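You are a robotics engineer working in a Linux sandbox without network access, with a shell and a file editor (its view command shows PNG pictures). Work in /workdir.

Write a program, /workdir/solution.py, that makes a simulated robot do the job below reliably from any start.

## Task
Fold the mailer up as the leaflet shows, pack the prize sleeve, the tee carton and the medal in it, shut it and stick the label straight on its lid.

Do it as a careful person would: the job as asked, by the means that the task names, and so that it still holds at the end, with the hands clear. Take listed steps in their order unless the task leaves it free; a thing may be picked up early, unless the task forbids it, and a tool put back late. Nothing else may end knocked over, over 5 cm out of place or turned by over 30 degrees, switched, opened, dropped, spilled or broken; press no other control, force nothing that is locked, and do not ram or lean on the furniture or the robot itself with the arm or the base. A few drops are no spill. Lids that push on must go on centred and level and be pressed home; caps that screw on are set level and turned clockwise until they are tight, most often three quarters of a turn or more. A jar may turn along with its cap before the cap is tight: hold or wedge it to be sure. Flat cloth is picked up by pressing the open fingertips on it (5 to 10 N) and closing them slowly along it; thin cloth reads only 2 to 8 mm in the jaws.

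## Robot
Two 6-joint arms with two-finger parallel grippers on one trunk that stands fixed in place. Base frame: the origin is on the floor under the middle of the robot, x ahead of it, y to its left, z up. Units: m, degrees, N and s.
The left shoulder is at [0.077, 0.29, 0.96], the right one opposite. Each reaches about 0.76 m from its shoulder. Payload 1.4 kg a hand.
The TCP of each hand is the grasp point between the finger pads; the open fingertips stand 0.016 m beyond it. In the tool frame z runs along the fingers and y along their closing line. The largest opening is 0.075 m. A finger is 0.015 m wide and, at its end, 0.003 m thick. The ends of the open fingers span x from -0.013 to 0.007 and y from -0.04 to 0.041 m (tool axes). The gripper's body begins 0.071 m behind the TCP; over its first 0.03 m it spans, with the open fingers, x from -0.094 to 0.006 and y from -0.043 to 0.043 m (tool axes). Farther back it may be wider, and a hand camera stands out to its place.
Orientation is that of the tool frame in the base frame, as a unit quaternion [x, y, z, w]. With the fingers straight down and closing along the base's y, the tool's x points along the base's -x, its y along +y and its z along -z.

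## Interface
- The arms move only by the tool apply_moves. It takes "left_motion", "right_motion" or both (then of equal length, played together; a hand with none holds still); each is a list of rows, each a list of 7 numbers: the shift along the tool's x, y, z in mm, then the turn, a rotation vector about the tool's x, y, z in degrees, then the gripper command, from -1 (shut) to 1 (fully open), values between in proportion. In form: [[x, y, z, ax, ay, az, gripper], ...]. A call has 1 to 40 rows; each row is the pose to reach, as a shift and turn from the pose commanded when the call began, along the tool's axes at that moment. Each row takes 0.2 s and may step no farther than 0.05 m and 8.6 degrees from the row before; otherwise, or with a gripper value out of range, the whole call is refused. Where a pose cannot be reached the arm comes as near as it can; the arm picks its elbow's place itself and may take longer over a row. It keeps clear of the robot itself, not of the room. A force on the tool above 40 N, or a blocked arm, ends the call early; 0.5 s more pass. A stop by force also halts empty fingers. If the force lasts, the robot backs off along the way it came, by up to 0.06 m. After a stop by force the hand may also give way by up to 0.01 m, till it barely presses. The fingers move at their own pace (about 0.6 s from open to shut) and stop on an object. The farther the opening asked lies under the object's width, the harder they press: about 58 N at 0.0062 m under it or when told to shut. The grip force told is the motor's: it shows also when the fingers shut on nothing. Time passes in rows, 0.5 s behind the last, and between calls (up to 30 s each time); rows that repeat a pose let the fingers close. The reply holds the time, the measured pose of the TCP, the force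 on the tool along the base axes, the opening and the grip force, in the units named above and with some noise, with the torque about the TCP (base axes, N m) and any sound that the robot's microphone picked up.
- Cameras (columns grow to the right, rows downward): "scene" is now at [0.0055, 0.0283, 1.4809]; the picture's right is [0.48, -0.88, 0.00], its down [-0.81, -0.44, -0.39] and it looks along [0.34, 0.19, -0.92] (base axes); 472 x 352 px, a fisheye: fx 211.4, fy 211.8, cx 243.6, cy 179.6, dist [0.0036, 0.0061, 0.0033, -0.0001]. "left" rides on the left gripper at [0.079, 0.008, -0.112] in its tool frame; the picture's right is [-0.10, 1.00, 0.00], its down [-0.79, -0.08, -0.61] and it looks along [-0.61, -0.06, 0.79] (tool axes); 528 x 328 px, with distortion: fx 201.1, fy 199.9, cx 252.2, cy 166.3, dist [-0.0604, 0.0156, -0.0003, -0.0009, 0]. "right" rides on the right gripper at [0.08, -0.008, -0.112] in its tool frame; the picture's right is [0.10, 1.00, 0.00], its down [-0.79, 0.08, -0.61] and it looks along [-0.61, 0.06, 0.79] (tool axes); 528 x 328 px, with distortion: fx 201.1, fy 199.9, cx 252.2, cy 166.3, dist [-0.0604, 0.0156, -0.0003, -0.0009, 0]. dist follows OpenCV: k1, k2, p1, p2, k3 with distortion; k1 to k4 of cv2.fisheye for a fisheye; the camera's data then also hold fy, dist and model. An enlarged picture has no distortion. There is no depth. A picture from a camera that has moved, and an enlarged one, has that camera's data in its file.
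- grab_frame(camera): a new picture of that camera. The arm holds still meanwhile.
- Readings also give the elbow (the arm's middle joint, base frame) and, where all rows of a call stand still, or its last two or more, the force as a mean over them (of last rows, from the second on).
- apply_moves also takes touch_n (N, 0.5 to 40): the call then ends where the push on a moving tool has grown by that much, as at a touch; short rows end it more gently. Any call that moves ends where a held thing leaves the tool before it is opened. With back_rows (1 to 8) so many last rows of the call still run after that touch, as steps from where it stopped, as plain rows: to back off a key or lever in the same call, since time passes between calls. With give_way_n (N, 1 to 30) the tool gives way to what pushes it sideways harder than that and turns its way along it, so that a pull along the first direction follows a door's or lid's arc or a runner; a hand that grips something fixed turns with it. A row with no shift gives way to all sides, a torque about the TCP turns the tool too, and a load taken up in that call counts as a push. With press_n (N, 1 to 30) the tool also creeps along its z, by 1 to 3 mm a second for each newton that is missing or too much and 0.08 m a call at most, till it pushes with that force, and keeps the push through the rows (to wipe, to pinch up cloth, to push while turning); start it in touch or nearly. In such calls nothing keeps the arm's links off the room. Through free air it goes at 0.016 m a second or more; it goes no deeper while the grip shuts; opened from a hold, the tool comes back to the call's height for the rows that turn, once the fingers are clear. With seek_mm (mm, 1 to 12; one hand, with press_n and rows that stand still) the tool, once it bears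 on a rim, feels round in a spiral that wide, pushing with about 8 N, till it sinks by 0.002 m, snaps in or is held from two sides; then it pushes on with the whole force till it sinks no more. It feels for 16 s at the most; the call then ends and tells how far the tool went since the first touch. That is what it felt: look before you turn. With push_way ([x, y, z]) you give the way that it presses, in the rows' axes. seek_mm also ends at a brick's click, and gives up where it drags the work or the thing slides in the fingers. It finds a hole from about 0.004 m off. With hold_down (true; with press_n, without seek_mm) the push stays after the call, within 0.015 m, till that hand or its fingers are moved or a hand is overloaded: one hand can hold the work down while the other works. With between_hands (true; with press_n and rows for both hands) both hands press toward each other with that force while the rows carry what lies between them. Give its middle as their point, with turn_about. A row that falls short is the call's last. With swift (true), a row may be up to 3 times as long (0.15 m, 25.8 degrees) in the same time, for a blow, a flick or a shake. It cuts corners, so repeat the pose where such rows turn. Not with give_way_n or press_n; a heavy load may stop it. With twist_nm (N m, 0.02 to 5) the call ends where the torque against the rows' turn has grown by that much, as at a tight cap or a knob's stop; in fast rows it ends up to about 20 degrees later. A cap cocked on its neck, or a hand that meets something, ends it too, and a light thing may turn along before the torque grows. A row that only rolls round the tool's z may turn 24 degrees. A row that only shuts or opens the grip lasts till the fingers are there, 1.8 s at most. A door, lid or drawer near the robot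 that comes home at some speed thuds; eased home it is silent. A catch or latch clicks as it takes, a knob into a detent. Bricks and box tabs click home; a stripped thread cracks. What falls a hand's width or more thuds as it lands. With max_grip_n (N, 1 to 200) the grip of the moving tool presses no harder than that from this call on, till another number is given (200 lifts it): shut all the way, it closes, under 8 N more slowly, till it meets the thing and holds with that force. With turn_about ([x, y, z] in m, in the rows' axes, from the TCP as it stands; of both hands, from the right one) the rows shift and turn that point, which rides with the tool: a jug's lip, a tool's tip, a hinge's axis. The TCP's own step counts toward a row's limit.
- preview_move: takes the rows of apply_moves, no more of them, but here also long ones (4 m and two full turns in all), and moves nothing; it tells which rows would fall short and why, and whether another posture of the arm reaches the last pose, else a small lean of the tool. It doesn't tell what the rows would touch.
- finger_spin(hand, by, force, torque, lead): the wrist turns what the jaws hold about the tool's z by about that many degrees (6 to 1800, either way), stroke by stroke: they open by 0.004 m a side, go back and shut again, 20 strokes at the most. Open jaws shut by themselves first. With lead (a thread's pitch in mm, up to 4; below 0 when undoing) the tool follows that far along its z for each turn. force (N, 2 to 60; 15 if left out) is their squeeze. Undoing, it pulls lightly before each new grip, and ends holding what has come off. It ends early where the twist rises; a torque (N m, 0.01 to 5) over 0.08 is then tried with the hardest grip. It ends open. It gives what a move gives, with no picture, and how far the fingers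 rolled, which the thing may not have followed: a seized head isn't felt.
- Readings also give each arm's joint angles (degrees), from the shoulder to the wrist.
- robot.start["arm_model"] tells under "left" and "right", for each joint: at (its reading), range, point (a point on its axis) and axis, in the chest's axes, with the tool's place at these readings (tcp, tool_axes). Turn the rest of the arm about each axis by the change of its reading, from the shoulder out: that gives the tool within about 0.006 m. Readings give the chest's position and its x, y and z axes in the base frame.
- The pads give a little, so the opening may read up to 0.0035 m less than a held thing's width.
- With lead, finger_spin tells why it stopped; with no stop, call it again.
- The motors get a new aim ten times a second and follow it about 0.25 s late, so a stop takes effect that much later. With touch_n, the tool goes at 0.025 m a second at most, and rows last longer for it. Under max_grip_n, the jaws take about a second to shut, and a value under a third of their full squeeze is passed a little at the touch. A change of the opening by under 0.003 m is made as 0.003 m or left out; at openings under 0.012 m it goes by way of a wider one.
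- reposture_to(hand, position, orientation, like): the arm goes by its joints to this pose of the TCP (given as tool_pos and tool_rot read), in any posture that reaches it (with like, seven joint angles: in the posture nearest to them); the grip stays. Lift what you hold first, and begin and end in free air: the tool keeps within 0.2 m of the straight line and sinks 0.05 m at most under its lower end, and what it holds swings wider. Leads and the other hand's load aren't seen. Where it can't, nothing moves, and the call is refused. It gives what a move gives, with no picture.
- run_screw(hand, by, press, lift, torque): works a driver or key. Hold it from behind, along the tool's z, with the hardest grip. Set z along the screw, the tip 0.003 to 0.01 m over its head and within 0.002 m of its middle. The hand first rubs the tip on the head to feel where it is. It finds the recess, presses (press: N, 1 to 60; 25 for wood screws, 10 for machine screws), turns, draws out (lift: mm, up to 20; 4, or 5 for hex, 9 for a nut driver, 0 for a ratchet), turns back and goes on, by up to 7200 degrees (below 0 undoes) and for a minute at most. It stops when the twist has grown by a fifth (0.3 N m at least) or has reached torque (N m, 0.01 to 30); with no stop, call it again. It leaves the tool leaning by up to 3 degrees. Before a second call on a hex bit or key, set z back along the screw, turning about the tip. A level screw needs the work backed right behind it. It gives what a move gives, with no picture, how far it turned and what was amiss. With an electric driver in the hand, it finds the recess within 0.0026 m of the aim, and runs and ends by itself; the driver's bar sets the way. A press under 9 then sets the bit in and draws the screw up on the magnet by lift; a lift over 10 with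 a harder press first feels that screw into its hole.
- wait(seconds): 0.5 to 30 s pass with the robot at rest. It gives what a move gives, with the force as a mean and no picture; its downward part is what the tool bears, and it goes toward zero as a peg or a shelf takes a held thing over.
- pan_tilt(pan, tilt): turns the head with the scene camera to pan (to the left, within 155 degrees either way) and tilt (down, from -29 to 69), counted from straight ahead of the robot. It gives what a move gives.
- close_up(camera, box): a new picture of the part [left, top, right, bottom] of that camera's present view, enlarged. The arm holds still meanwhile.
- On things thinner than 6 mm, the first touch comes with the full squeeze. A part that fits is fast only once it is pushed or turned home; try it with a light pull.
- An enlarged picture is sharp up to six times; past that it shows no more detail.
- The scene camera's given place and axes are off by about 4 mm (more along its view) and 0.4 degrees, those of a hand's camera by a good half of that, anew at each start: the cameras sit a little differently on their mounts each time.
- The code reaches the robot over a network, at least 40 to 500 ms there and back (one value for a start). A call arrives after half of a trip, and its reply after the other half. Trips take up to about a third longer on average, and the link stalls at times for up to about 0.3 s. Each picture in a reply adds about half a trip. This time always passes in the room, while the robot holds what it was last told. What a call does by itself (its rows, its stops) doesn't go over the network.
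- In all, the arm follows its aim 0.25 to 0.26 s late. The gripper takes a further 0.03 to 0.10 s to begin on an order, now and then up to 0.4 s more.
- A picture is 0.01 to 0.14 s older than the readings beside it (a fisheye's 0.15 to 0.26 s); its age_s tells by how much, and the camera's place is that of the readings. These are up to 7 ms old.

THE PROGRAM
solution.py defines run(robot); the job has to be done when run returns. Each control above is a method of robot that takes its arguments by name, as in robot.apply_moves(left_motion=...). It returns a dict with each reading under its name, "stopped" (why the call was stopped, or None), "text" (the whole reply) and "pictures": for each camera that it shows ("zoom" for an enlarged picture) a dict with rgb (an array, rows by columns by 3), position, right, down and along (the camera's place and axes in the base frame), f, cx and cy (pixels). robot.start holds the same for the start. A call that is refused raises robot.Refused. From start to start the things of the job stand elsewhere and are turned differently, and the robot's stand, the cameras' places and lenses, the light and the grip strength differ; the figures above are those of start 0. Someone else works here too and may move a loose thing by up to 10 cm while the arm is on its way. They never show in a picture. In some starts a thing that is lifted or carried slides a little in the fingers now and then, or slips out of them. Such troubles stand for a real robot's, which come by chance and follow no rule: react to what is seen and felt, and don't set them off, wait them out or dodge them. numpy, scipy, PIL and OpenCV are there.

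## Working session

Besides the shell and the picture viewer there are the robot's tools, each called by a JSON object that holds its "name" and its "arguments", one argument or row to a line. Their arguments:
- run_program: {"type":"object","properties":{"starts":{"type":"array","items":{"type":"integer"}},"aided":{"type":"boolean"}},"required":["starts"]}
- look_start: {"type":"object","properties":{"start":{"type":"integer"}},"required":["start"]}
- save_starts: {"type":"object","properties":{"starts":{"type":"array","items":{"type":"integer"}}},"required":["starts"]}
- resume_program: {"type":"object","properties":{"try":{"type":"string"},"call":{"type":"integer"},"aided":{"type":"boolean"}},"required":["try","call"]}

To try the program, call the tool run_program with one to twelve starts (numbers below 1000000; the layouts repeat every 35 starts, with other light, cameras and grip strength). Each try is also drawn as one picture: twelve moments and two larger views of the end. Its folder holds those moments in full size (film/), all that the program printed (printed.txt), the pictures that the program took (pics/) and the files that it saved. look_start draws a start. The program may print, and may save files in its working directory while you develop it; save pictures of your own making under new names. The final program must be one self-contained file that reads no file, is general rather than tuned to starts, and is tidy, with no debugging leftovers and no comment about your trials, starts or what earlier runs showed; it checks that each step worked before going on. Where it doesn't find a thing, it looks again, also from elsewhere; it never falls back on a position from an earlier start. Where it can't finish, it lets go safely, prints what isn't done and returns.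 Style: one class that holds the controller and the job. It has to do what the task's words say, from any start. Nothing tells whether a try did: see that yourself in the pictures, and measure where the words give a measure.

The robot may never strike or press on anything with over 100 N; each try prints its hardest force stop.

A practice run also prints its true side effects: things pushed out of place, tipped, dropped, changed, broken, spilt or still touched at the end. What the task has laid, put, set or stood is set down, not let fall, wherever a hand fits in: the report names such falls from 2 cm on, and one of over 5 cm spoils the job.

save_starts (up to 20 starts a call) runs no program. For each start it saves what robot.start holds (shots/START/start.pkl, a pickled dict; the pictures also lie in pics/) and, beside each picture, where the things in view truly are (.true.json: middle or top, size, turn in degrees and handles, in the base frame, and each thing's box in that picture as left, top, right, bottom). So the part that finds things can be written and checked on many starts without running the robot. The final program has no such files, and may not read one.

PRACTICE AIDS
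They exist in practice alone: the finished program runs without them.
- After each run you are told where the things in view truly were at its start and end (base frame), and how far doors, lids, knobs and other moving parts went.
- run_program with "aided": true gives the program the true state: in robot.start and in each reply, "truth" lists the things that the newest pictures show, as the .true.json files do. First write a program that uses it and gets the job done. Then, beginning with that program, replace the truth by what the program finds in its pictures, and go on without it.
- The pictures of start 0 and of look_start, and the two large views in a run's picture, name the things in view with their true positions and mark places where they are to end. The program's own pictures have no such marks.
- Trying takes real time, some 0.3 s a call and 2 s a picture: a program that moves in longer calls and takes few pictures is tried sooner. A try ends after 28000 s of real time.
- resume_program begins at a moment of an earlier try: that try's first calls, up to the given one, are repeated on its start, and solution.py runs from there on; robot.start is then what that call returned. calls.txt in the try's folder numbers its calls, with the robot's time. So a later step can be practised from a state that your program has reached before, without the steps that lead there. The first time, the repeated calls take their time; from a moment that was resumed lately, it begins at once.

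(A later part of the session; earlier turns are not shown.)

{"name": "run_program", "arguments": {
  "starts": [183,184,185,186,187,188,189,190,191,192,193,179],
  "aided": true
}}

```text
start 183: the program ran to its end; ended at 1329 s after 525 calls; force stops 0; side effects: none; picture: runs/135_start183/film.png
truly, at the start (base frame, m): mailer middle [0.374, 0.0, 0.741], turned -124.0 degrees; prize sleeve middle [0.415, 0.291, 0.761], turned -46.0 degrees; mailer inside top [0.377, -0.002, 0.743], turned -124.0 degrees; tee carton middle [0.313, 0.265, 0.749], turned 76.0 degrees; medal middle [0.357, -0.258, 0.749], turned 25.0 degrees; label middle [0.538, -0.246, 0.804], turned -61.0 degrees; mailer left front ear middle [0.367, 0.126, 0.741], turned to -0.0 degrees (shut 90.0, open 0.0); mailer left wall top middle [0.454, 0.119, 0.741], turned to -0.0 degrees (shut 90.0, open 0.0); mailer left outer wall middle [0.437, 0.093, 0.741], turned to -0.0 degrees (shut 90.0, open 0.0); mailer left inner wall middle [0.472, 0.145, 0.741], turned to -0.0 degrees (shut 90.0, open 0.0); mailer front wall middle [0.31, 0.043, 0.741], turned to 0.0 degrees (shut 90.0, open 0.0); mailer left back ear middle [0.494, 0.041, 0.741], turned to 0.0 degrees (shut 90.0, open 0.0); mailer right front ear middle [0.255, -0.042, 0.741], turned to -0.0 degrees (shut 90.0, open 0.0); mailer back wall middle [0.439, -0.043, 0.741], turned to -0.0 degrees (shut 90.0, open 0.0); mailer right outer wall middle [0.312, -0.093, 0.741], turned to -0.0 degrees (shut 90.0, open 0.0); mailer left lid wing middle [0.553, -0.009, 0.741], turned to 0.0 degrees (shut 90.0, open 0.0)
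truly, at the end (base frame, m): mailer middle [0.409, 0.014, 0.741], turned -92.0 degrees; prize sleeve middle [0.413, 0.049, 0.764], turned -2.0 degrees; tee carton middle [0.416, -0.011, 0.752], turned -2.0 degrees; label middle [0.416, -0.005, 0.798], turned -92.0 degrees; mailer left wall top middle [0.412, 0.094, 0.798], turned to 94.7 degrees (shut 90.0, open 0.0); mailer left front ear middle [0.384, 0.095, 0.769], turned to 89.4 degrees (shut 90.0, open 0.0); mailer left outer wall middle [0.413, 0.098, 0.77], turned to 89.5 degrees (shut 90.0, open 0.0)
truly, parts that move: mailer left front ear turns from 90 (shut) to 0 (open) degrees: -0 at the start, -25.4 to 146.8 on the way, 89.4 at the end; mailer left wall top turns from 90 (shut) to 0 (open) degrees: -0 at the start, -0.2 to 98.9 on the way, 94.7 at the end; mailer left outer wall turns from 90 (shut) to 0 (open) degrees: -0 at the start, -1.3 to 90.4 on the way, 89.5 at the end; mailer left inner wall turns from 90 (shut) to 0 (open) degrees: -0 at the start, -0 to 109.2 on the way, 84.6 at the end; mailer front wall turns from 90 (shut) to 0 (open) degrees: 0 at the start, 0 to 147.2 on the way, 89.1 at the end; mailer left back ear turns from 90 (shut) to 0 (open) degrees: 0 at the start, -1.3 to 136.2 on the way, 89.4 at the end; mailer right front ear turns from 90 (shut) to 0 (open) degrees: -0 at the start, -25.4 to 144.4 on the way, 89.4 at the end; mailer back wall turns from 90 (shut) to 0 (open) degrees: -0 at the start, -0.2 to 137.1 on the way, 91.3 at the end
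retry 83 folding the front wall : the right hand holds 0.0 mm instead of 49 mm
The mailer is folded, packed, shut and labelled.

start 184: the program ran to its end; ended at 1279 s after 514 calls; force stops 0; side effects: none; picture: runs/135_start184/film.png
truly, at the start (base frame, m): mailer middle [0.399, 0.164, 0.741], turned -106.0 degrees; prize sleeve middle [0.569, 0.39, 0.761], turned 134.0 degrees; mailer inside top [0.403, 0.163, 0.743], turned -106.0 degrees; tee carton middle [0.405, 0.443, 0.749], turned -138.0 degrees; medal middle [0.482, -0.194, 0.749], turned -67.0 degrees; label middle [0.582, -0.175, 0.804], turned -71.0 degrees; mailer left front ear middle [0.354, 0.282, 0.741], turned to -0.0 degrees (shut 90.0, open 0.0); mailer front wall middle [0.325, 0.185, 0.741], turned to 0.0 degrees (shut 90.0, open 0.0); mailer left outer wall middle [0.43, 0.272, 0.741], turned to -0.0 degrees (shut 90.0, open 0.0); mailer left wall top middle [0.439, 0.303, 0.741], turned to -0.0 degrees (shut 90.0, open 0.0); mailer left inner wall middle [0.447, 0.332, 0.741], turned to -0.0 degrees (shut 90.0, open 0.0); mailer right front ear middle [0.298, 0.088, 0.741], turned to -0.0 degrees (shut 90.0, open 0.0); mailer left back ear middle [0.5, 0.241, 0.741], turned to 0.0 degrees (shut 90.0, open 0.0); mailer back wall middle [0.474, 0.143, 0.741], turned to -0.0 degrees (shut 90.0, open 0.0); mailer right outer wall middle [0.368, 0.056, 0.741], turned to -0.0 degrees (shut 90.0, open 0.0); mailer right wall top middle [0.36, 0.026, 0.741], turned to -0.0 degrees (shut 90.0, open 0.0)
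truly, at the end (base frame, m): mailer middle [0.397, -0.003, 0.741], turned -90.0 degrees; prize sleeve middle [0.399, 0.033, 0.764], turned 178.0 degrees; tee carton middle [0.403, -0.027, 0.752], turned -180.0 degrees; label middle [0.402, -0.018, 0.798], turned -90.0 degrees; mailer right wall top middle [0.397, -0.083, 0.798], turned to 94.7 degrees (shut 90.0, open 0.0); mailer left wall top middle [0.398, 0.078, 0.798], turned to 94.7 degrees (shut 90.0, open 0.0); mailer right front ear middle [0.369, -0.083, 0.769], turned to 89.4 degrees (shut 90.0, open 0.0); mailer left front ear middle [0.369, 0.078, 0.769], turned to 89.4 degrees (shut 90.0, open 0.0)
truly, parts that move: mailer left front ear turns from 90 (shut) to 0 (open) degrees: -0 at the start, -24.9 to 144.8 on the way, 89.4 at the end; mailer front wall turns from 90 (shut) to 0 (open) degrees: 0 at the start, 0 to 147.1 on the way, 89.1 at the end; mailer left outer wall turns from 90 (shut) to 0 (open) degrees: -0 at the start, -3.2 to 90.4 on the way, 89.5 at the end; mailer left wall top turns from 90 (shut) to 0 (open) degrees: -0 at the start, -0 to 98.3 on the way, 94.7 at the end; mailer left inner wall turns from 90 (shut) to 0 (open) degrees: -0 at the start, -0 to 108 on the way, 84.5 at the end; mailer right front ear turns from 90 (shut) to 0 (open) degrees: -0 at the start, -24.9 to 144 on the way, 89.4 at the end; mailer left back ear turns from 90 (shut) to 0 (open) degrees: 0 at the start, -1.7 to 137.8 on the way, 89.4 at the end; mailer back wall turns from 90 (shut) to 0 (open) degrees: -0 at the start, -0 to 137.4 on the way, 91.3 at the end
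retry 402 packing the medal : the medal was moved
The mailer is folded, packed, shut and labelled.

start 185: the program ran to its end; ended at 1277 s after 562 calls; force stops 0; side effects: none; picture: runs/135_start185/film.png
truly, at the start (base frame, m): mailer middle [0.491, 0.071, 0.741], turned 135.0 degrees; prize sleeve middle [0.613, 0.367, 0.761], turned -116.0 degrees; mailer inside top [0.488, 0.069, 0.743], turned 135.0 degrees; tee carton middle [0.44, 0.299, 0.749], turned -179.0 degrees; medal middle [0.506, -0.362, 0.749], turned -42.0 degrees; label middle [0.61, -0.3, 0.804], turned -64.0 degrees; mailer right inner wall middle [0.366, 0.195, 0.741], turned to -0.0 degrees (shut 90.0, open 0.0); label block middle [0.635, -0.288, 0.772], turned -64.0 degrees; mailer right wall top middle [0.388, 0.173, 0.741], turned to -0.0 degrees (shut 90.0, open 0.0); mailer right front ear middle [0.472, 0.197, 0.741], turned to -0.0 degrees (shut 90.0, open 0.0); mailer right outer wall middle [0.411, 0.15, 0.741], turned to -0.0 degrees (shut 90.0, open 0.0)
truly, at the end (base frame, m): mailer middle [0.437, -0.017, 0.741], turned -93.0 degrees; prize sleeve middle [0.441, 0.017, 0.764], turned 177.0 degrees; tee carton middle [0.441, -0.044, 0.752], turned 177.0 degrees; label middle [0.444, -0.038, 0.798], turned -93.0 degrees; mailer right wall top middle [0.434, -0.097, 0.798], turned to 94.7 degrees (shut 90.0, open 0.0); mailer right front ear middle [0.406, -0.096, 0.769], turned to 89.4 degrees (shut 90.0, open 0.0)
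truly, parts that move: mailer right inner wall turns from 90 (shut) to 0 (open) degrees: -0 at the start, -0.5 to 110.7 on the way, 84.5 at the end; mailer right wall top turns from 90 (shut) to 0 (open) degrees: -0 at the start, -0.2 to 101.3 on the way, 94.7 at the end; mailer right front ear turns from 90 (shut) to 0 (open) degrees: -0 at the start, -25 to 144.6 on the way, 89.4 at the end; mailer right outer wall turns from 90 (shut) to 0 (open) degrees: -0 at the start, -0.6 to 90.4 on the way, 89.5 at the end; mailer right back ear turns from 90 (shut) to 0 (open) degrees: 0 at the start, -1.3 to 137.4 on the way, 89.4 at the end; mailer tuck flap turns from 90 (shut) to 0 (open) degrees: -0 at the start, -10.7 to 135.1 on the way, 88.1 at the end; mailer lid turns from 90 (shut) to 0 (open) degrees: -0 at the start, -3.1 to 91.5 on the way, 91.4 at the end; mailer right lid wing turns from 90 (shut) to 0 (open) degrees: 0 at the start, -0.5 to 144.7 on the way, 88.9 at the end
retry 89 folding the front wall : the right hand holds 8.2 mm instead of 49 mm
The mailer is folded, packed, shut and labelled.

start 186: the program ran to its end; ended at 1257 s after 550 calls; force stops 0; side effects: none; picture: runs/135_start186/film.png
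truly, at the start (base frame, m): mailer middle [0.439, -0.027, 0.741], turned 75.0 degrees; prize sleeve middle [0.528, 0.302, 0.761], turned -23.0 degrees; mailer inside top [0.435, -0.026, 0.743], turned 75.0 degrees; tee carton middle [0.381, 0.377, 0.749], turned -15.0 degrees; medal middle [0.488, -0.34, 0.749], turned 23.0 degrees; label middle [0.503, -0.225, 0.804], turned -88.0 degrees; mailer right lid wing middle [0.315, 0.102, 0.741], turned to 0.0 degrees (shut 90.0, open 0.0); mailer right back ear middle [0.392, 0.09, 0.741], turned to 0.0 degrees (shut 90.0, open 0.0); mailer right inner wall middle [0.484, 0.142, 0.741], turned to -0.0 degrees (shut 90.0, open 0.0); mailer right wall top middle [0.476, 0.112, 0.741], turned to -0.0 degrees (shut 90.0, open 0.0); mailer right outer wall middle [0.468, 0.081, 0.741], turned to -0.0 degrees (shut 90.0, open 0.0); mailer left back ear middle [0.339, -0.105, 0.741], turned to 0.0 degrees (shut 90.0, open 0.0); mailer left lid wing middle [0.266, -0.076, 0.741], turned to 0.0 degrees (shut 90.0, open 0.0); mailer lid middle [0.29, 0.013, 0.741], turned to -0.0 degrees (shut 90.0, open 0.0); mailer left outer wall middle [0.409, -0.135, 0.741], turned to -0.0 degrees (shut 90.0, open 0.0); mailer left wall top middle [0.401, -0.166, 0.741], turned to -0.0 degrees (shut 90.0, open 0.0)
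truly, at the end (base frame, m): mailer middle [0.399, 0.015, 0.741], turned -85.0 degrees; prize sleeve middle [0.398, 0.05, 0.764], turned 4.0 degrees; tee carton middle [0.405, -0.01, 0.752], turned 4.0 degrees; label middle [0.404, -0.004, 0.798], turned -85.0 degrees; mailer left wall top middle [0.392, 0.095, 0.798], turned to 94.8 degrees (shut 90.0, open 0.0); mailer left front ear middle [0.364, 0.092, 0.769], turned to 89.4 degrees (shut 90.0, open 0.0); mailer left outer wall middle [0.392, 0.098, 0.77], turned to 89.5 degrees (shut 90.0, open 0.0); label block middle [0.531, -0.224, 0.772], turned -88.0 degrees; mailer left inner wall middle [0.392, 0.091, 0.77], turned to 84.5 degrees (shut 90.0, open 0.0); mailer left lid wing middle [0.394, 0.087, 0.776], turned to 88.9 degrees (shut 90.0, open 0.0)
truly, parts that move: mailer right lid wing turns from 90 (shut) to 0 (open) degrees: 0 at the start, -0.4 to 144.9 on the way, 88.9 at the end; mailer right back ear turns from 90 (shut) to 0 (open) degrees: 0 at the start, -1.4 to 137.8 on the way, 89.4 at the end; mailer right inner wall turns from 90 (shut) to 0 (open) degrees: -0 at the start, -0 to 110.7 on the way, 84.5 at the end; mailer right wall top turns from 90 (shut) to 0 (open) degrees: -0 at the start, -0.2 to 98.4 on the way, 94.7 at the end; mailer right outer wall turns from 90 (shut) to 0 (open) degrees: -0 at the start, -0.6 to 90.4 on the way, 89.5 at the end; mailer left back ear turns from 90 (shut) to 0 (open) degrees: 0 at the start, -2 to 138.4 on the way, 89.4 at the end; mailer left lid wing turns from 90 (shut) to 0 (open) degrees: 0 at the start, -12.8 to 145.1 on the way, 88.9 at the end; mailer lid turns from 90 (shut) to 0 (open) degrees: -0 at the start, -12.2 to 91.5 on the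 way, 91.5 at the end
The mailer is folded, packed, shut and labelled.

start 187: the program ran to its end; ended at 1219 s after 536 calls; force stops 0; side effects: none; picture: runs/135_start187/film.png
truly, at the start (base frame, m): mailer middle [0.384, 0.056, 0.741], turned -91.0 degrees; prize sleeve middle [0.609, 0.286, 0.761], turned -170.0 degrees; mailer inside top [0.388, 0.056, 0.743], turned -91.0 degrees; tee carton middle [0.455, 0.383, 0.749], turned 111.0 degrees; medal middle [0.355, -0.209, 0.749], turned -172.0 degrees; label middle [0.602, -0.17, 0.804], turned -97.0 degrees; mailer right front ear middle [0.307, -0.044, 0.741], turned to -0.0 degrees (shut 90.0, open 0.0); mailer front wall middle [0.307, 0.057, 0.741], turned to 0.0 degrees (shut 90.0, open 0.0); mailer right outer wall middle [0.383, -0.056, 0.741], turned to -0.0 degrees (shut 90.0, open 0.0); mailer right wall top middle [0.383, -0.088, 0.741], turned to -0.0 degrees (shut 90.0, open 0.0); mailer right inner wall middle [0.382, -0.119, 0.741], turned to -0.0 degrees (shut 90.0, open 0.0); mailer right back ear middle [0.459, -0.046, 0.741], turned to 0.0 degrees (shut 90.0, open 0.0); mailer left front ear middle [0.309, 0.158, 0.741], turned to -0.0 degrees (shut 90.0, open 0.0); mailer back wall middle [0.462, 0.055, 0.741], turned to -0.0 degrees (shut 90.0, open 0.0); mailer left outer wall middle [0.385, 0.168, 0.741], turned to -0.0 degrees (shut 90.0, open 0.0); mailer right lid wing middle [0.537, -0.038, 0.741], turned to 0.0 degrees (shut 90.0, open 0.0)
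truly, at the end (base frame, m): mailer middle [0.408, 0.014, 0.741], turned -87.0 degrees; prize sleeve middle [0.408, 0.051, 0.764], turned -177.0 degrees; tee carton middle [0.412, -0.009, 0.752], turned -177.0 degrees; label middle [0.412, -0.004, 0.798], turned -86.0 degrees; mailer left wall top middle [0.403, 0.094, 0.798], turned to 94.8 degrees (shut 90.0, open 0.0); mailer left front ear middle [0.375, 0.092, 0.769], turned to 89.4 degrees (shut 90.0, open 0.0); mailer left outer wall middle [0.403, 0.097, 0.77], turned to 89.5 degrees (shut 90.0, open 0.0); mailer left inner wall middle [0.403, 0.09, 0.77], turned to 84.5 degrees (shut 90.0, open 0.0); mailer left lid wing middle [0.405, 0.086, 0.776], turned to 88.9 degrees (shut 90.0, open 0.0)
truly, parts that move: mailer right front ear turns from 90 (shut) to 0 (open) degrees: -0 at the start, -25.2 to 144.5 on the way, 89.4 at the end; mailer front wall turns from 90 (shut) to 0 (open) degrees: 0 at the start, 0 to 147.1 on the way, 89.1 at the end; mailer right outer wall turns from 90 (shut) to 0 (open) degrees: -0 at the start, -1.2 to 90.4 on the way, 89.5 at the end; mailer right wall top turns from 90 (shut) to 0 (open) degrees: -0 at the start, -0.2 to 98.2 on the way, 94.7 at the end; mailer right inner wall turns from 90 (shut) to 0 (open) degrees: -0 at the start, -0.3 to 110.4 on the way, 84.5 at the end; mailer right back ear turns from 90 (shut) to 0 (open) degrees: 0 at the start, -6.4 to 137.3 on the way, 89.4 at the end; mailer left front ear turns from 90 (shut) to 0 (open) degrees: -0 at the start, -25.2 to 145.1 on the way, 89.4 at the end; mailer back wall turns from 90 (shut) to 0 (open) degrees: -0 at the start, -0 to 137.9 on the way, 91.3 at the end
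The mailer is folded, packed, shut and labelled.

start 188: the program ran to its end; ended at 1274 s after 539 calls; force stops 0; side effects: none; picture: runs/135_start188/film.png
truly, at the start (base frame, m): mailer middle [0.343, -0.015, 0.741], turned -122.0 degrees; prize sleeve middle [0.474, 0.206, 0.761], turned 9.0 degrees; mailer inside top [0.347, -0.017, 0.743], turned -122.0 degrees; tee carton middle [0.458, 0.299, 0.749], turned -25.0 degrees; medal middle [0.347, -0.386, 0.749], turned 73.0 degrees; label middle [0.566, -0.269, 0.804], turned -65.0 degrees; mailer left front ear middle [0.333, 0.111, 0.741], turned to -0.0 degrees (shut 90.0, open 0.0); mailer left outer wall middle [0.403, 0.08, 0.741], turned to -0.0 degrees (shut 90.0, open 0.0); mailer front wall middle [0.278, 0.026, 0.741], turned to 0.0 degrees (shut 90.0, open 0.0); mailer left wall top middle [0.42, 0.107, 0.741], turned to -0.0 degrees (shut 90.0, open 0.0); mailer left inner wall middle [0.437, 0.133, 0.741], turned to -0.0 degrees (shut 90.0, open 0.0); mailer right wall top middle [0.266, -0.136, 0.741], turned to -0.0 degrees (shut 90.0, open 0.0); mailer right inner wall middle [0.25, -0.163, 0.741], turned to -0.0 degrees (shut 90.0, open 0.0); mailer right outer wall middle [0.283, -0.11, 0.741], turned to -0.0 degrees (shut 90.0, open 0.0); mailer right back ear middle [0.353, -0.141, 0.741], turned to 0.0 degrees (shut 90.0, open 0.0); mailer left back ear middle [0.462, 0.03, 0.741], turned to 0.0 degrees (shut 90.0, open 0.0)
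truly, at the end (base frame, m): mailer middle [0.411, 0.042, 0.741], turned -80.0 degrees; prize sleeve middle [0.407, 0.076, 0.764], turned 8.0 degrees; tee carton middle [0.419, 0.018, 0.752], turned 10.0 degrees; label middle [0.423, 0.024, 0.798], turned -81.0 degrees; mailer left wall top middle [0.398, 0.121, 0.798], turned to 94.7 degrees (shut 90.0, open 0.0); mailer left front ear middle [0.37, 0.116, 0.769], turned to 89.4 degrees (shut 90.0, open 0.0); mailer left outer wall middle [0.397, 0.124, 0.77], turned to 89.5 degrees (shut 90.0, open 0.0); mailer left inner wall middle [0.399, 0.117, 0.77], turned to 84.6 degrees (shut 90.0, open 0.0); mailer left lid wing middle [0.4, 0.113, 0.776], turned to 88.9 degrees (shut 90.0, open 0.0)
truly, parts that move: mailer left front ear turns from 90 (shut) to 0 (open) degrees: -0 at the start, -22.4 to 144.3 on the way, 89.4 at the end; mailer left outer wall turns from 90 (shut) to 0 (open) degrees: -0 at the start, -1.5 to 90.4 on the way, 89.5 at the end; mailer front wall turns from 90 (shut) to 0 (open) degrees: 0 at the start, 0 to 146.2 on the way, 89.1 at the end; mailer left wall top turns from 90 (shut) to 0 (open) degrees: -0 at the start, -0.8 to 98 on the way, 94.7 at the end; mailer left inner wall turns from 90 (shut) to 0 (open) degrees: -0 at the start, -0 to 110.2 on the way, 84.6 at the end; mailer right wall top turns from 90 (shut) to 0 (open) degrees: -0 at the start, -0.2 to 98.7 on the way, 94.7 at the end; mailer right inner wall turns from 90 (shut) to 0 (open) degrees: -0 at the start, -0 to 108.7 on the way, 84.5 at the end; mailer right outer wall turns from 90 (shut) to 0 (open) degrees: -0 at the start, -1.4 to 90.4 on the way, 89.5 at the end
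retry 371 packing the sleeve : the left hand holds 0.8 mm instead of 42 mm
The mailer is folded, packed, shut and labelled.

start 189: the program ran to its end; ended at 1292 s after 559 calls; force stops 0; side effects: none; picture: runs/135_start189/film.png
truly, at the start (base frame, m): mailer middle [0.388, -0.002, 0.741], turned -107.0 degrees; prize sleeve middle [0.557, 0.274, 0.761], turned -150.0 degrees; mailer inside top [0.392, -0.003, 0.743], turned -107.0 degrees; tee carton middle [0.427, 0.38, 0.749], turned -124.0 degrees; medal middle [0.475, -0.376, 0.749], turned 171.0 degrees; label middle [0.57, -0.22, 0.804], turned -88.0 degrees; mailer left front ear middle [0.344, 0.117, 0.741], turned to -0.0 degrees (shut 90.0, open 0.0); mailer front wall middle [0.314, 0.02, 0.741], turned to 0.0 degrees (shut 90.0, open 0.0); mailer left outer wall middle [0.42, 0.105, 0.741], turned to -0.0 degrees (shut 90.0, open 0.0); mailer left wall top middle [0.429, 0.135, 0.741], turned to -0.0 degrees (shut 90.0, open 0.0); mailer left inner wall middle [0.438, 0.165, 0.741], turned to -0.0 degrees (shut 90.0, open 0.0); mailer right front ear middle [0.286, -0.077, 0.741], turned to -0.0 degrees (shut 90.0, open 0.0); mailer left back ear middle [0.49, 0.073, 0.741], turned to 0.0 degrees (shut 90.0, open 0.0); mailer back wall middle [0.462, -0.025, 0.741], turned to -0.0 degrees (shut 90.0, open 0.0); mailer right outer wall middle [0.355, -0.109, 0.741], turned to -0.0 degrees (shut 90.0, open 0.0); mailer right wall top middle [0.346, -0.14, 0.741], turned to -0.0 degrees (shut 90.0, open 0.0)
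truly, at the end (base frame, m): mailer middle [0.407, 0.001, 0.741], turned -91.0 degrees; prize sleeve middle [0.41, 0.038, 0.764], turned 177.0 degrees; tee carton middle [0.415, -0.022, 0.752], turned 179.0 degrees; label middle [0.413, -0.019, 0.798], turned -91.0 degrees; mailer right wall top middle [0.405, -0.079, 0.798], turned to 94.8 degrees (shut 90.0, open 0.0); mailer left wall top middle [0.409, 0.081, 0.798], turned to 94.7 degrees (shut 90.0, open 0.0); mailer right front ear middle [0.377, -0.078, 0.769], turned to 89.4 degrees (shut 90.0, open 0.0)
truly, parts that move: mailer left front ear turns from 90 (shut) to 0 (open) degrees: -0 at the start, -25.4 to 144.3 on the way, 89.4 at the end; mailer front wall turns from 90 (shut) to 0 (open) degrees: 0 at the start, 0 to 147.2 on the way, 89.1 at the end; mailer left outer wall turns from 90 (shut) to 0 (open) degrees: -0 at the start, -2.4 to 90.4 on the way, 89.5 at the end; mailer left wall top turns from 90 (shut) to 0 (open) degrees: -0 at the start, -0.5 to 98.3 on the way, 94.7 at the end; mailer left inner wall turns from 90 (shut) to 0 (open) degrees: -0 at the start, -0 to 109.1 on the way, 84.5 at the end; mailer right front ear turns from 90 (shut) to 0 (open) degrees: -0 at the start, -25.4 to 144.8 on the way, 89.4 at the end; mailer left back ear turns from 90 (shut) to 0 (open) degrees: 0 at the start, -2 to 137.7 on the way, 89.4 at the end; mailer back wall turns from 90 (shut) to 0 (open) degrees: -0 at the start, -0 to 137.5 on the way, 91.3 at the end
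retry 97 folding the front wall : the left hand holds 0.0 mm instead of 42 mm
The mailer is folded, packed, shut and labelled.

start 190: the program ran to its end; ended at 1279 s after 535 calls; force stops 0; side effects: none; picture: runs/135_start190/film.png
truly, at the start (base frame, m): mailer middle [0.388, -0.039, 0.741], turned -105.0 degrees; prize sleeve middle [0.541, 0.204, 0.761], turned 38.0 degrees; mailer inside top [0.392, -0.04, 0.743], turned -105.0 degrees; tee carton middle [0.357, 0.211, 0.749], turned 92.0 degrees; medal middle [0.346, -0.275, 0.749], turned -20.0 degrees; label middle [0.527, -0.262, 0.804], turned -80.0 degrees; mailer left front ear middle [0.342, 0.079, 0.741], turned to -0.0 degrees (shut 90.0, open 0.0); mailer front wall middle [0.314, -0.018, 0.741], turned to 0.0 degrees (shut 90.0, open 0.0); mailer left outer wall middle [0.418, 0.069, 0.741], turned to -0.0 degrees (shut 90.0, open 0.0); mailer left wall top middle [0.426, 0.1, 0.741], turned to -0.0 degrees (shut 90.0, open 0.0); mailer left inner wall middle [0.434, 0.13, 0.741], turned to -0.0 degrees (shut 90.0, open 0.0); mailer left back ear middle [0.488, 0.038, 0.741], turned to 0.0 degrees (shut 90.0, open 0.0); mailer back wall middle [0.463, -0.06, 0.741], turned to -0.0 degrees (shut 90.0, open 0.0); mailer right front ear middle [0.288, -0.116, 0.741], turned to -0.0 degrees (shut 90.0, open 0.0); mailer right outer wall middle [0.358, -0.147, 0.741], turned to -0.0 degrees (shut 90.0, open 0.0); mailer left lid wing middle [0.561, 0.01, 0.741], turned to 0.0 degrees (shut 90.0, open 0.0)
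truly, at the end (base frame, m): mailer middle [0.403, 0.01, 0.741], turned -88.0 degrees; prize sleeve middle [0.404, 0.046, 0.764], turned 1.0 degrees; tee carton middle [0.405, -0.016, 0.752], turned -178.0 degrees; label middle [0.412, -0.01, 0.798], turned -88.0 degrees; label block middle [0.555, -0.257, 0.772], turned -80.0 degrees; mailer left wall top middle [0.401, 0.09, 0.798], turned to 94.7 degrees (shut 90.0, open 0.0); mailer left front ear middle [0.372, 0.089, 0.769], turned to 89.4 degrees (shut 90.0, open 0.0); mailer left outer wall middle [0.4, 0.093, 0.77], turned to 89.5 degrees (shut 90.0, open 0.0)
truly, parts that move: mailer left front ear turns from 90 (shut) to 0 (open) degrees: -0 at the start, -24.7 to 144.8 on the way, 89.4 at the end; mailer front wall turns from 90 (shut) to 0 (open) degrees: 0 at the start, 0 to 147 on the way, 89.1 at the end; mailer left outer wall turns from 90 (shut) to 0 (open) degrees: -0 at the start, -1.1 to 90.4 on the way, 89.5 at the end; mailer left wall top turns from 90 (shut) to 0 (open) degrees: -0 at the start, -0 to 104.8 on the way, 94.7 at the end; mailer left inner wall turns from 90 (shut) to 0 (open) degrees: -0 at the start, -0.7 to 106.9 on the way, 84.5 at the end; mailer left back ear turns from 90 (shut) to 0 (open) degrees: 0 at the start, -0.9 to 137.8 on the way, 89.4 at the end; mailer back wall turns from 90 (shut) to 0 (open) degrees: -0 at the start, -0 to 136.7 on the way, 91.3 at the end; mailer right front ear turns from 90 (shut) to 0 (open) degrees: -0 at the start, -24.7 to 144.9 on the way, 89.4 at the end
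The mailer is folded, packed, shut and labelled.

start 191: the program ran to its end; ended at 1214 s after 539 calls; force stops 0; side effects: none; picture: runs/135_start191/film.png
truly, at the start (base frame, m): mailer middle [0.371, -0.079, 0.741], turned -77.0 degrees; prize sleeve middle [0.612, 0.157, 0.761], turned -25.0 degrees; mailer inside top [0.375, -0.079, 0.743], turned -77.0 degrees; tee carton middle [0.319, 0.281, 0.749], turned 15.0 degrees; medal middle [0.366, -0.316, 0.749], turned 81.0 degrees; label middle [0.571, -0.289, 0.804], turned -92.0 degrees; mailer right front ear middle [0.319, -0.195, 0.741], turned to -0.0 degrees (shut 90.0, open 0.0); mailer right outer wall middle [0.396, -0.189, 0.741], turned to -0.0 degrees (shut 90.0, open 0.0); mailer right wall top middle [0.403, -0.22, 0.741], turned to -0.0 degrees (shut 90.0, open 0.0); mailer right inner wall middle [0.41, -0.25, 0.741], turned to -0.0 degrees (shut 90.0, open 0.0); mailer front wall middle [0.296, -0.096, 0.741], turned to 0.0 degrees (shut 90.0, open 0.0); mailer right back ear middle [0.467, -0.161, 0.741], turned to 0.0 degrees (shut 90.0, open 0.0); mailer left front ear middle [0.274, 0.002, 0.741], turned to -0.0 degrees (shut 90.0, open 0.0); mailer left wall top middle [0.339, 0.061, 0.741], turned to -0.0 degrees (shut 90.0, open 0.0); mailer left inner wall middle [0.332, 0.091, 0.741], turned to -0.0 degrees (shut 90.0, open 0.0); mailer left outer wall middle [0.346, 0.03, 0.741], turned to -0.0 degrees (shut 90.0, open 0.0)
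truly, at the end (base frame, m): mailer middle [0.42, 0.015, 0.741], turned -78.0 degrees; prize sleeve middle [0.415, 0.051, 0.764], turned 12.0 degrees; tee carton middle [0.43, -0.008, 0.752], turned 11.0 degrees; label middle [0.433, -0.002, 0.798], turned -79.0 degrees; mailer left wall top middle [0.404, 0.093, 0.798], turned to 94.7 degrees (shut 90.0, open 0.0); mailer left front ear middle [0.377, 0.088, 0.769], turned to 89.4 degrees (shut 90.0, open 0.0); mailer left outer wall middle [0.404, 0.097, 0.77], turned to 89.5 degrees (shut 90.0, open 0.0); mailer left inner wall middle [0.405, 0.09, 0.77], turned to 84.5 degrees (shut 90.0, open 0.0); mailer left lid wing middle [0.407, 0.086, 0.776], turned to 88.9 degrees (shut 90.0, open 0.0)
truly, parts that move: mailer right front ear turns from 90 (shut) to 0 (open) degrees: -0 at the start, -25.1 to 144.3 on the way, 89.4 at the end; mailer right outer wall turns from 90 (shut) to 0 (open) degrees: -0 at the start, -1.6 to 90.4 on the way, 89.5 at the end; mailer right wall top turns from 90 (shut) to 0 (open) degrees: -0 at the start, -0.2 to 98.3 on the way, 94.7 at the end; mailer right inner wall turns from 90 (shut) to 0 (open) degrees: -0 at the start, -0.1 to 110.9 on the way, 84.5 at the end; mailer front wall turns from 90 (shut) to 0 (open) degrees: 0 at the start, 0 to 147.1 on the way, 89.1 at the end; mailer right back ear turns from 90 (shut) to 0 (open) degrees: 0 at the start, -1.3 to 137.5 on the way, 89.4 at the end; mailer left front ear turns from 90 (shut) to 0 (open) degrees: -0 at the start, -25.1 to 145.3 on the way, 89.4 at the end; mailer left wall top turns from 90 (shut) to 0 (open) degrees: -0 at the start, -0.2 to 98.2 on the way, 94.7 at the end
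The mailer is folded, packed, shut and labelled.

start 192: the program ran to its end; ended at 1429 s after 638 calls; force stops 0; side effects: none; picture: runs/135_start192/film.png
truly, at the start (base frame, m): mailer middle [0.467, 0.063, 0.741], turned 16.0 degrees; prize sleeve middle [0.584, 0.356, 0.761], turned 58.0 degrees; mailer inside top [0.466, 0.067, 0.743], turned 16.0 degrees; tee carton middle [0.414, 0.441, 0.749], turned -123.0 degrees; medal middle [0.408, -0.268, 0.749], turned 116.0 degrees; label middle [0.508, -0.14, 0.804], turned -90.0 degrees; mailer left front ear middle [0.391, -0.038, 0.741], turned to -0.0 degrees (shut 90.0, open 0.0); mailer left inner wall middle [0.299, 0.014, 0.741], turned to -0.0 degrees (shut 90.0, open 0.0); mailer left wall top middle [0.329, 0.023, 0.741], turned to -0.0 degrees (shut 90.0, open 0.0); mailer left outer wall middle [0.359, 0.032, 0.741], turned to -0.0 degrees (shut 90.0, open 0.0); mailer front wall middle [0.489, -0.011, 0.741], turned to 0.0 degrees (shut 90.0, open 0.0); mailer left back ear middle [0.349, 0.108, 0.741], turned to 0.0 degrees (shut 90.0, open 0.0); label block middle [0.536, -0.14, 0.772], turned -90.0 degrees; mailer back wall middle [0.445, 0.138, 0.741], turned to -0.0 degrees (shut 90.0, open 0.0); mailer left lid wing middle [0.335, 0.184, 0.741], turned to 0.0 degrees (shut 90.0, open 0.0); mailer right front ear middle [0.585, 0.018, 0.741], turned to -0.0 degrees (shut 90.0, open 0.0)
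truly, at the end (base frame, m): mailer middle [0.417, 0.069, 0.741], turned -80.0 degrees; prize sleeve middle [0.412, 0.103, 0.764], turned 9.0 degrees; tee carton middle [0.425, 0.044, 0.752], turned -170.0 degrees; label middle [0.422, 0.055, 0.798], turned -79.0 degrees; mailer left wall top middle [0.403, 0.148, 0.798], turned to 94.7 degrees (shut 90.0, open 0.0); mailer left front ear middle [0.375, 0.143, 0.769], turned to 89.4 degrees (shut 90.0, open 0.0); mailer left outer wall middle [0.402, 0.151, 0.77], turned to 89.5 degrees (shut 90.0, open 0.0); mailer left inner wall middle [0.404, 0.144, 0.77], turned to 84.5 degrees (shut 90.0, open 0.0); mailer left lid wing middle [0.405, 0.14, 0.776], turned to 88.9 degrees (shut 90.0, open 0.0)
truly, parts that move: mailer left front ear turns from 90 (shut) to 0 (open) degrees: -0 at the start, -23.1 to 144.4 on the way, 89.4 at the end; mailer left inner wall turns from 90 (shut) to 0 (open) degrees: -0 at the start, -0.1 to 110.6 on the way, 84.5 at the end; mailer left wall top turns from 90 (shut) to 0 (open) degrees: -0 at the start, -0 to 98.1 on the way, 94.7 at the end; mailer left outer wall turns from 90 (shut) to 0 (open) degrees: -0 at the start, -2 to 90.4 on the way, 89.5 at the end; mailer front wall turns from 90 (shut) to 0 (open) degrees: 0 at the start, 0 to 146.4 on the way, 89.1 at the end; mailer left back ear turns from 90 (shut) to 0 (open) degrees: 0 at the start, -2.6 to 138.2 on the way, 89.4 at the end; mailer back wall turns from 90 (shut) to 0 (open) degrees: -0 at the start, -0 to 137.8 on the way, 91.3 at the end; mailer left lid wing turns from 90 (shut) to 0 (open) degrees: 0 at the start, -25.1 to 146 on the way, 88.9 at the end
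retry 84 folding the front wall : the left hand holds 0.0 mm instead of 39 mm
retry 153 folding the front wall : a move was cut short (out of reach)
retry 177 folding the front wall : a move was cut short (out of reach)
retry 201 folding the front wall : a move was cut short (out of reach)
The mailer is folded, packed, shut and labelled.

start 193: the program ran to its end; ended at 1372 s after 534 calls; force stops 0; side effects: none; picture: runs/135_start193/film.png
truly, at the start (base frame, m): mailer middle [0.376, 0.041, 0.741], turned -82.0 degrees; prize sleeve middle [0.422, 0.39, 0.761], turned -82.0 degrees; mailer inside top [0.38, 0.041, 0.743], turned -82.0 degrees; tee carton middle [0.51, 0.299, 0.749], turned -19.0 degrees; medal middle [0.419, -0.297, 0.749], turned 108.0 degrees; label middle [0.538, -0.141, 0.804], turned -121.0 degrees; mailer left inner wall middle [0.352, 0.214, 0.741], turned to -0.0 degrees (shut 90.0, open 0.0); mailer left wall top middle [0.356, 0.183, 0.741], turned to -0.0 degrees (shut 90.0, open 0.0); mailer left outer wall middle [0.361, 0.152, 0.741], turned to -0.0 degrees (shut 90.0, open 0.0); mailer left front ear middle [0.287, 0.13, 0.741], turned to -0.0 degrees (shut 90.0, open 0.0); mailer left back ear middle [0.438, 0.152, 0.741], turned to 0.0 degrees (shut 90.0, open 0.0); mailer front wall middle [0.3, 0.03, 0.741], turned to 0.0 degrees (shut 90.0, open 0.0); mailer left lid wing middle [0.515, 0.154, 0.741], turned to 0.0 degrees (shut 90.0, open 0.0); mailer back wall middle [0.453, 0.052, 0.741], turned to -0.0 degrees (shut 90.0, open 0.0); mailer lid middle [0.528, 0.062, 0.741], turned to -0.0 degrees (shut 90.0, open 0.0); mailer right front ear middle [0.315, -0.07, 0.741], turned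 to -0.0 degrees (shut 90.0, open 0.0)
truly, at the end (base frame, m): mailer middle [0.402, -0.005, 0.741], turned -93.0 degrees; prize sleeve middle [0.405, 0.033, 0.764], turned 175.0 degrees; tee carton middle [0.407, -0.029, 0.752], turned -2.0 degrees; label middle [0.4, -0.026, 0.798], turned -93.0 degrees; mailer right wall top middle [0.397, -0.085, 0.798], turned to 94.7 degrees (shut 90.0, open 0.0); mailer right front ear middle [0.369, -0.084, 0.769], turned to 89.4 degrees (shut 90.0, open 0.0)
truly, parts that move: mailer left inner wall turns from 90 (shut) to 0 (open) degrees: -0 at the start, -0 to 109.9 on the way, 84.5 at the end; mailer left wall top turns from 90 (shut) to 0 (open) degrees: -0 at the start, -0.4 to 100.9 on the way, 94.8 at the end; mailer left outer wall turns from 90 (shut) to 0 (open) degrees: -0 at the start, -5.8 to 90.4 on the way, 89.5 at the end; mailer left front ear turns from 90 (shut) to 0 (open) degrees: -0 at the start, -22.5 to 143.9 on the way, 89.4 at the end; mailer left back ear turns from 90 (shut) to 0 (open) degrees: 0 at the start, -1.2 to 137.8 on the way, 89.4 at the end; mailer front wall turns from 90 (shut) to 0 (open) degrees: 0 at the start, 0 to 146.2 on the way, 89.1 at the end; mailer left lid wing turns from 90 (shut) to 0 (open) degrees: 0 at the start, -12.9 to 144.1 on the way, 88.9 at the end; mailer back wall turns from 90 (shut) to 0 (open) degrees: -0 at the start, -0.2 to 137.1 on the way, 91.3 at the end
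The mailer is folded, packed, shut and labelled.

start 179: the program ran to its end; ended at 1242 s after 559 calls; force stops 0; side effects: none; picture: runs/135_start179/film.png
truly, at the start (base frame, m): mailer middle [0.458, 0.077, 0.741], turned -84.0 degrees; prize sleeve middle [0.502, 0.413, 0.761], turned -88.0 degrees; mailer inside top [0.462, 0.077, 0.743], turned -84.0 degrees; tee carton middle [0.37, 0.348, 0.749], turned -21.0 degrees; medal middle [0.412, -0.292, 0.749], turned -82.0 degrees; label middle [0.573, -0.186, 0.804], turned -121.0 degrees; mailer right front ear middle [0.393, -0.031, 0.741], turned to -0.0 degrees (shut 90.0, open 0.0); mailer left front ear middle [0.372, 0.17, 0.741], turned to -0.0 degrees (shut 90.0, open 0.0); mailer right inner wall middle [0.476, -0.097, 0.741], turned to -0.0 degrees (shut 90.0, open 0.0); mailer right wall top middle [0.472, -0.066, 0.741], turned to -0.0 degrees (shut 90.0, open 0.0); mailer right outer wall middle [0.469, -0.034, 0.741], turned to -0.0 degrees (shut 90.0, open 0.0); mailer front wall middle [0.381, 0.069, 0.741], turned to 0.0 degrees (shut 90.0, open 0.0); mailer left outer wall middle [0.446, 0.188, 0.741], turned to -0.0 degrees (shut 90.0, open 0.0); mailer left wall top middle [0.443, 0.22, 0.741], turned to -0.0 degrees (shut 90.0, open 0.0); mailer left inner wall middle [0.44, 0.251, 0.741], turned to -0.0 degrees (shut 90.0, open 0.0); mailer right back ear middle [0.544, -0.016, 0.741], turned to 0.0 degrees (shut 90.0, open 0.0)
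truly, at the end (base frame, m): mailer middle [0.393, 0.004, 0.741], turned -92.0 degrees; prize sleeve middle [0.397, 0.039, 0.764], turned 178.0 degrees; mailer inside top [0.397, 0.004, 0.743], turned -92.0 degrees; tee carton middle [0.397, -0.021, 0.752], turned -2.0 degrees; label middle [0.396, -0.013, 0.798], turned -92.0 degrees; mailer right wall top middle [0.39, -0.076, 0.798], turned to 94.8 degrees (shut 90.0, open 0.0); mailer right front ear middle [0.362, -0.075, 0.769], turned to 89.4 degrees (shut 90.0, open 0.0); mailer left wall top middle [0.397, 0.084, 0.798], turned to 94.7 degrees (shut 90.0, open 0.0); mailer left front ear middle [0.368, 0.085, 0.769], turned to 89.4 degrees (shut 90.0, open 0.0)
truly, parts that move: mailer right front ear turns from 90 (shut) to 0 (open) degrees: -0 at the start, -26.4 to 144.7 on the way, 89.4 at the end; mailer left front ear turns from 90 (shut) to 0 (open) degrees: -0 at the start, -26.4 to 144.8 on the way, 89.4 at the end; mailer right inner wall turns from 90 (shut) to 0 (open) degrees: -0 at the start, -0.1 to 102 on the way, 84.5 at the end; mailer right wall top turns from 90 (shut) to 0 (open) degrees: -0 at the start, -0.2 to 98.7 on the way, 94.8 at the end; mailer right outer wall turns from 90 (shut) to 0 (open) degrees: -0 at the start, -0.2 to 90.4 on the way, 89.5 at the end; mailer front wall turns from 90 (shut) to 0 (open) degrees: 0 at the start, 0 to 147.5 on the way, 89.1 at the end; mailer left outer wall turns from 90 (shut) to 0 (open) degrees: -0 at the start, -2.8 to 90.4 on the way, 89.5 at the end; mailer left wall top turns from 90 (shut) to 0 (open) degrees: -0 at the start, -0 to 94.9 on the way, 94.7 at the end
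retry 67 folding the front wall : the tee carton was moved
The mailer is folded, packed, shut and labelled.
```

```bash
cd /workdir; W=250 dev/lg 135_start192 40 60 | grep plan; W=330 dev/lg 135_start192 95 230 | grep -v "grip\|sight\|measure" | cut -c1-330 | head -50
```

```text
100 watch [464.3 48.2 15.9] m0.84 err [ -2.7 -14.8 -0.1] 
100 shifted to [440. 520. -60.]
100 SHIFT sleeve [582.3 339.4 -32.6]
114 watch [464.3 48.2 15.9] m0.85 err [ -2.7 -14.8 -0.1] 
114 shifted to [620. 480. -60.]
121 watch [450.1 129.9 -12. ] m0.83 err [ -1.9 -14.1 -1. ] 
123 ! front>hold_down>stage>push>travel right (row 18: the arm can't take that pose from this posture; short by 0.011 m and 1.0 degrees)
130 watch [428.1 199.1 -39. ] m0.80 err [ -1.9 -13.9 -1. ] 
144 watch [426.9 197.8 -38.5] m0.77 err [ -2.1 -14.2 -0.5] F=10
145 ! front>lift>approach>travel left (row 22: the arm would meet the other arm; short by 0.02 m and 0.0 degrees)
146 ! front>lift>approach>travel left (row 1: the arm would meet the other arm; short by 0.022 m and 0.0 degrees)
147 ! let_go>release>draw_off left (row 4: the arm would meet the other arm; short by 0.024 m and 1.0 degrees)
153 watch [426.2 198.2 -38.6] m0.80 err [ -1.8 -14.8 -0.6] F=11(8)
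153 FAILED folding the front wall : a move was cut short (out of reach)
153 == STEP 3 folding the front wall
168 watch [424.8 196.5 -37.2] m0.78 err [ -1.2 -13.5 -0.2] F=17
169 ! front>lift>approach>travel left (row 21: the arm would meet the other arm; short by 0.01 m and 0.0 degrees)
170 ! front>lift>approach>travel left (row 1: the arm would meet the other arm; short by 0.043 m and 0.0 degrees)
171 ! let_go>release>draw_off left (row 4: the arm would meet the other arm; short by 0.023 m and 0.0 degrees)
177 watch [422.7 197.4 -37.5] m0.80 err [ -1.3 -14.6 -0.5] F=17
177 FAILED folding the front wall : a move was cut short (out of reach)
177 == STEP 3 folding the front wall
192 watch [421.3 195.6 -36.4] m0.78 err [ -1.7 -14.4 -0.4] F=21
193 ! front>lift>approach>travel left (row 21: the arm would meet the other arm; short by 0.006 m and 0.0 degrees)
194 ! front>lift>approach>travel left (row 1: the arm would meet the other arm; short by 0.039 m and 0.0 degrees)
195 ! let_go>release>draw_off left (row 4: the arm would meet the other arm; short by 0.024 m and 0.0 degrees)
201 watch [419.9 196.2 -36.7] m0.81 err [ -1.1 -13.8 -0.7] F=21
201 FAILED folding the front wall : a move was cut short (out of reach)
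201 == STEP 3 folding the front wall
209 watch [420.3 201. -43.7] m0.80 err [ -1.7 -15. -0.7] F=13(9)
223 watch [418.3 199.7 -42.8] m0.77 err [ -1.7 -14.3 -0.8] F=17(14)
```

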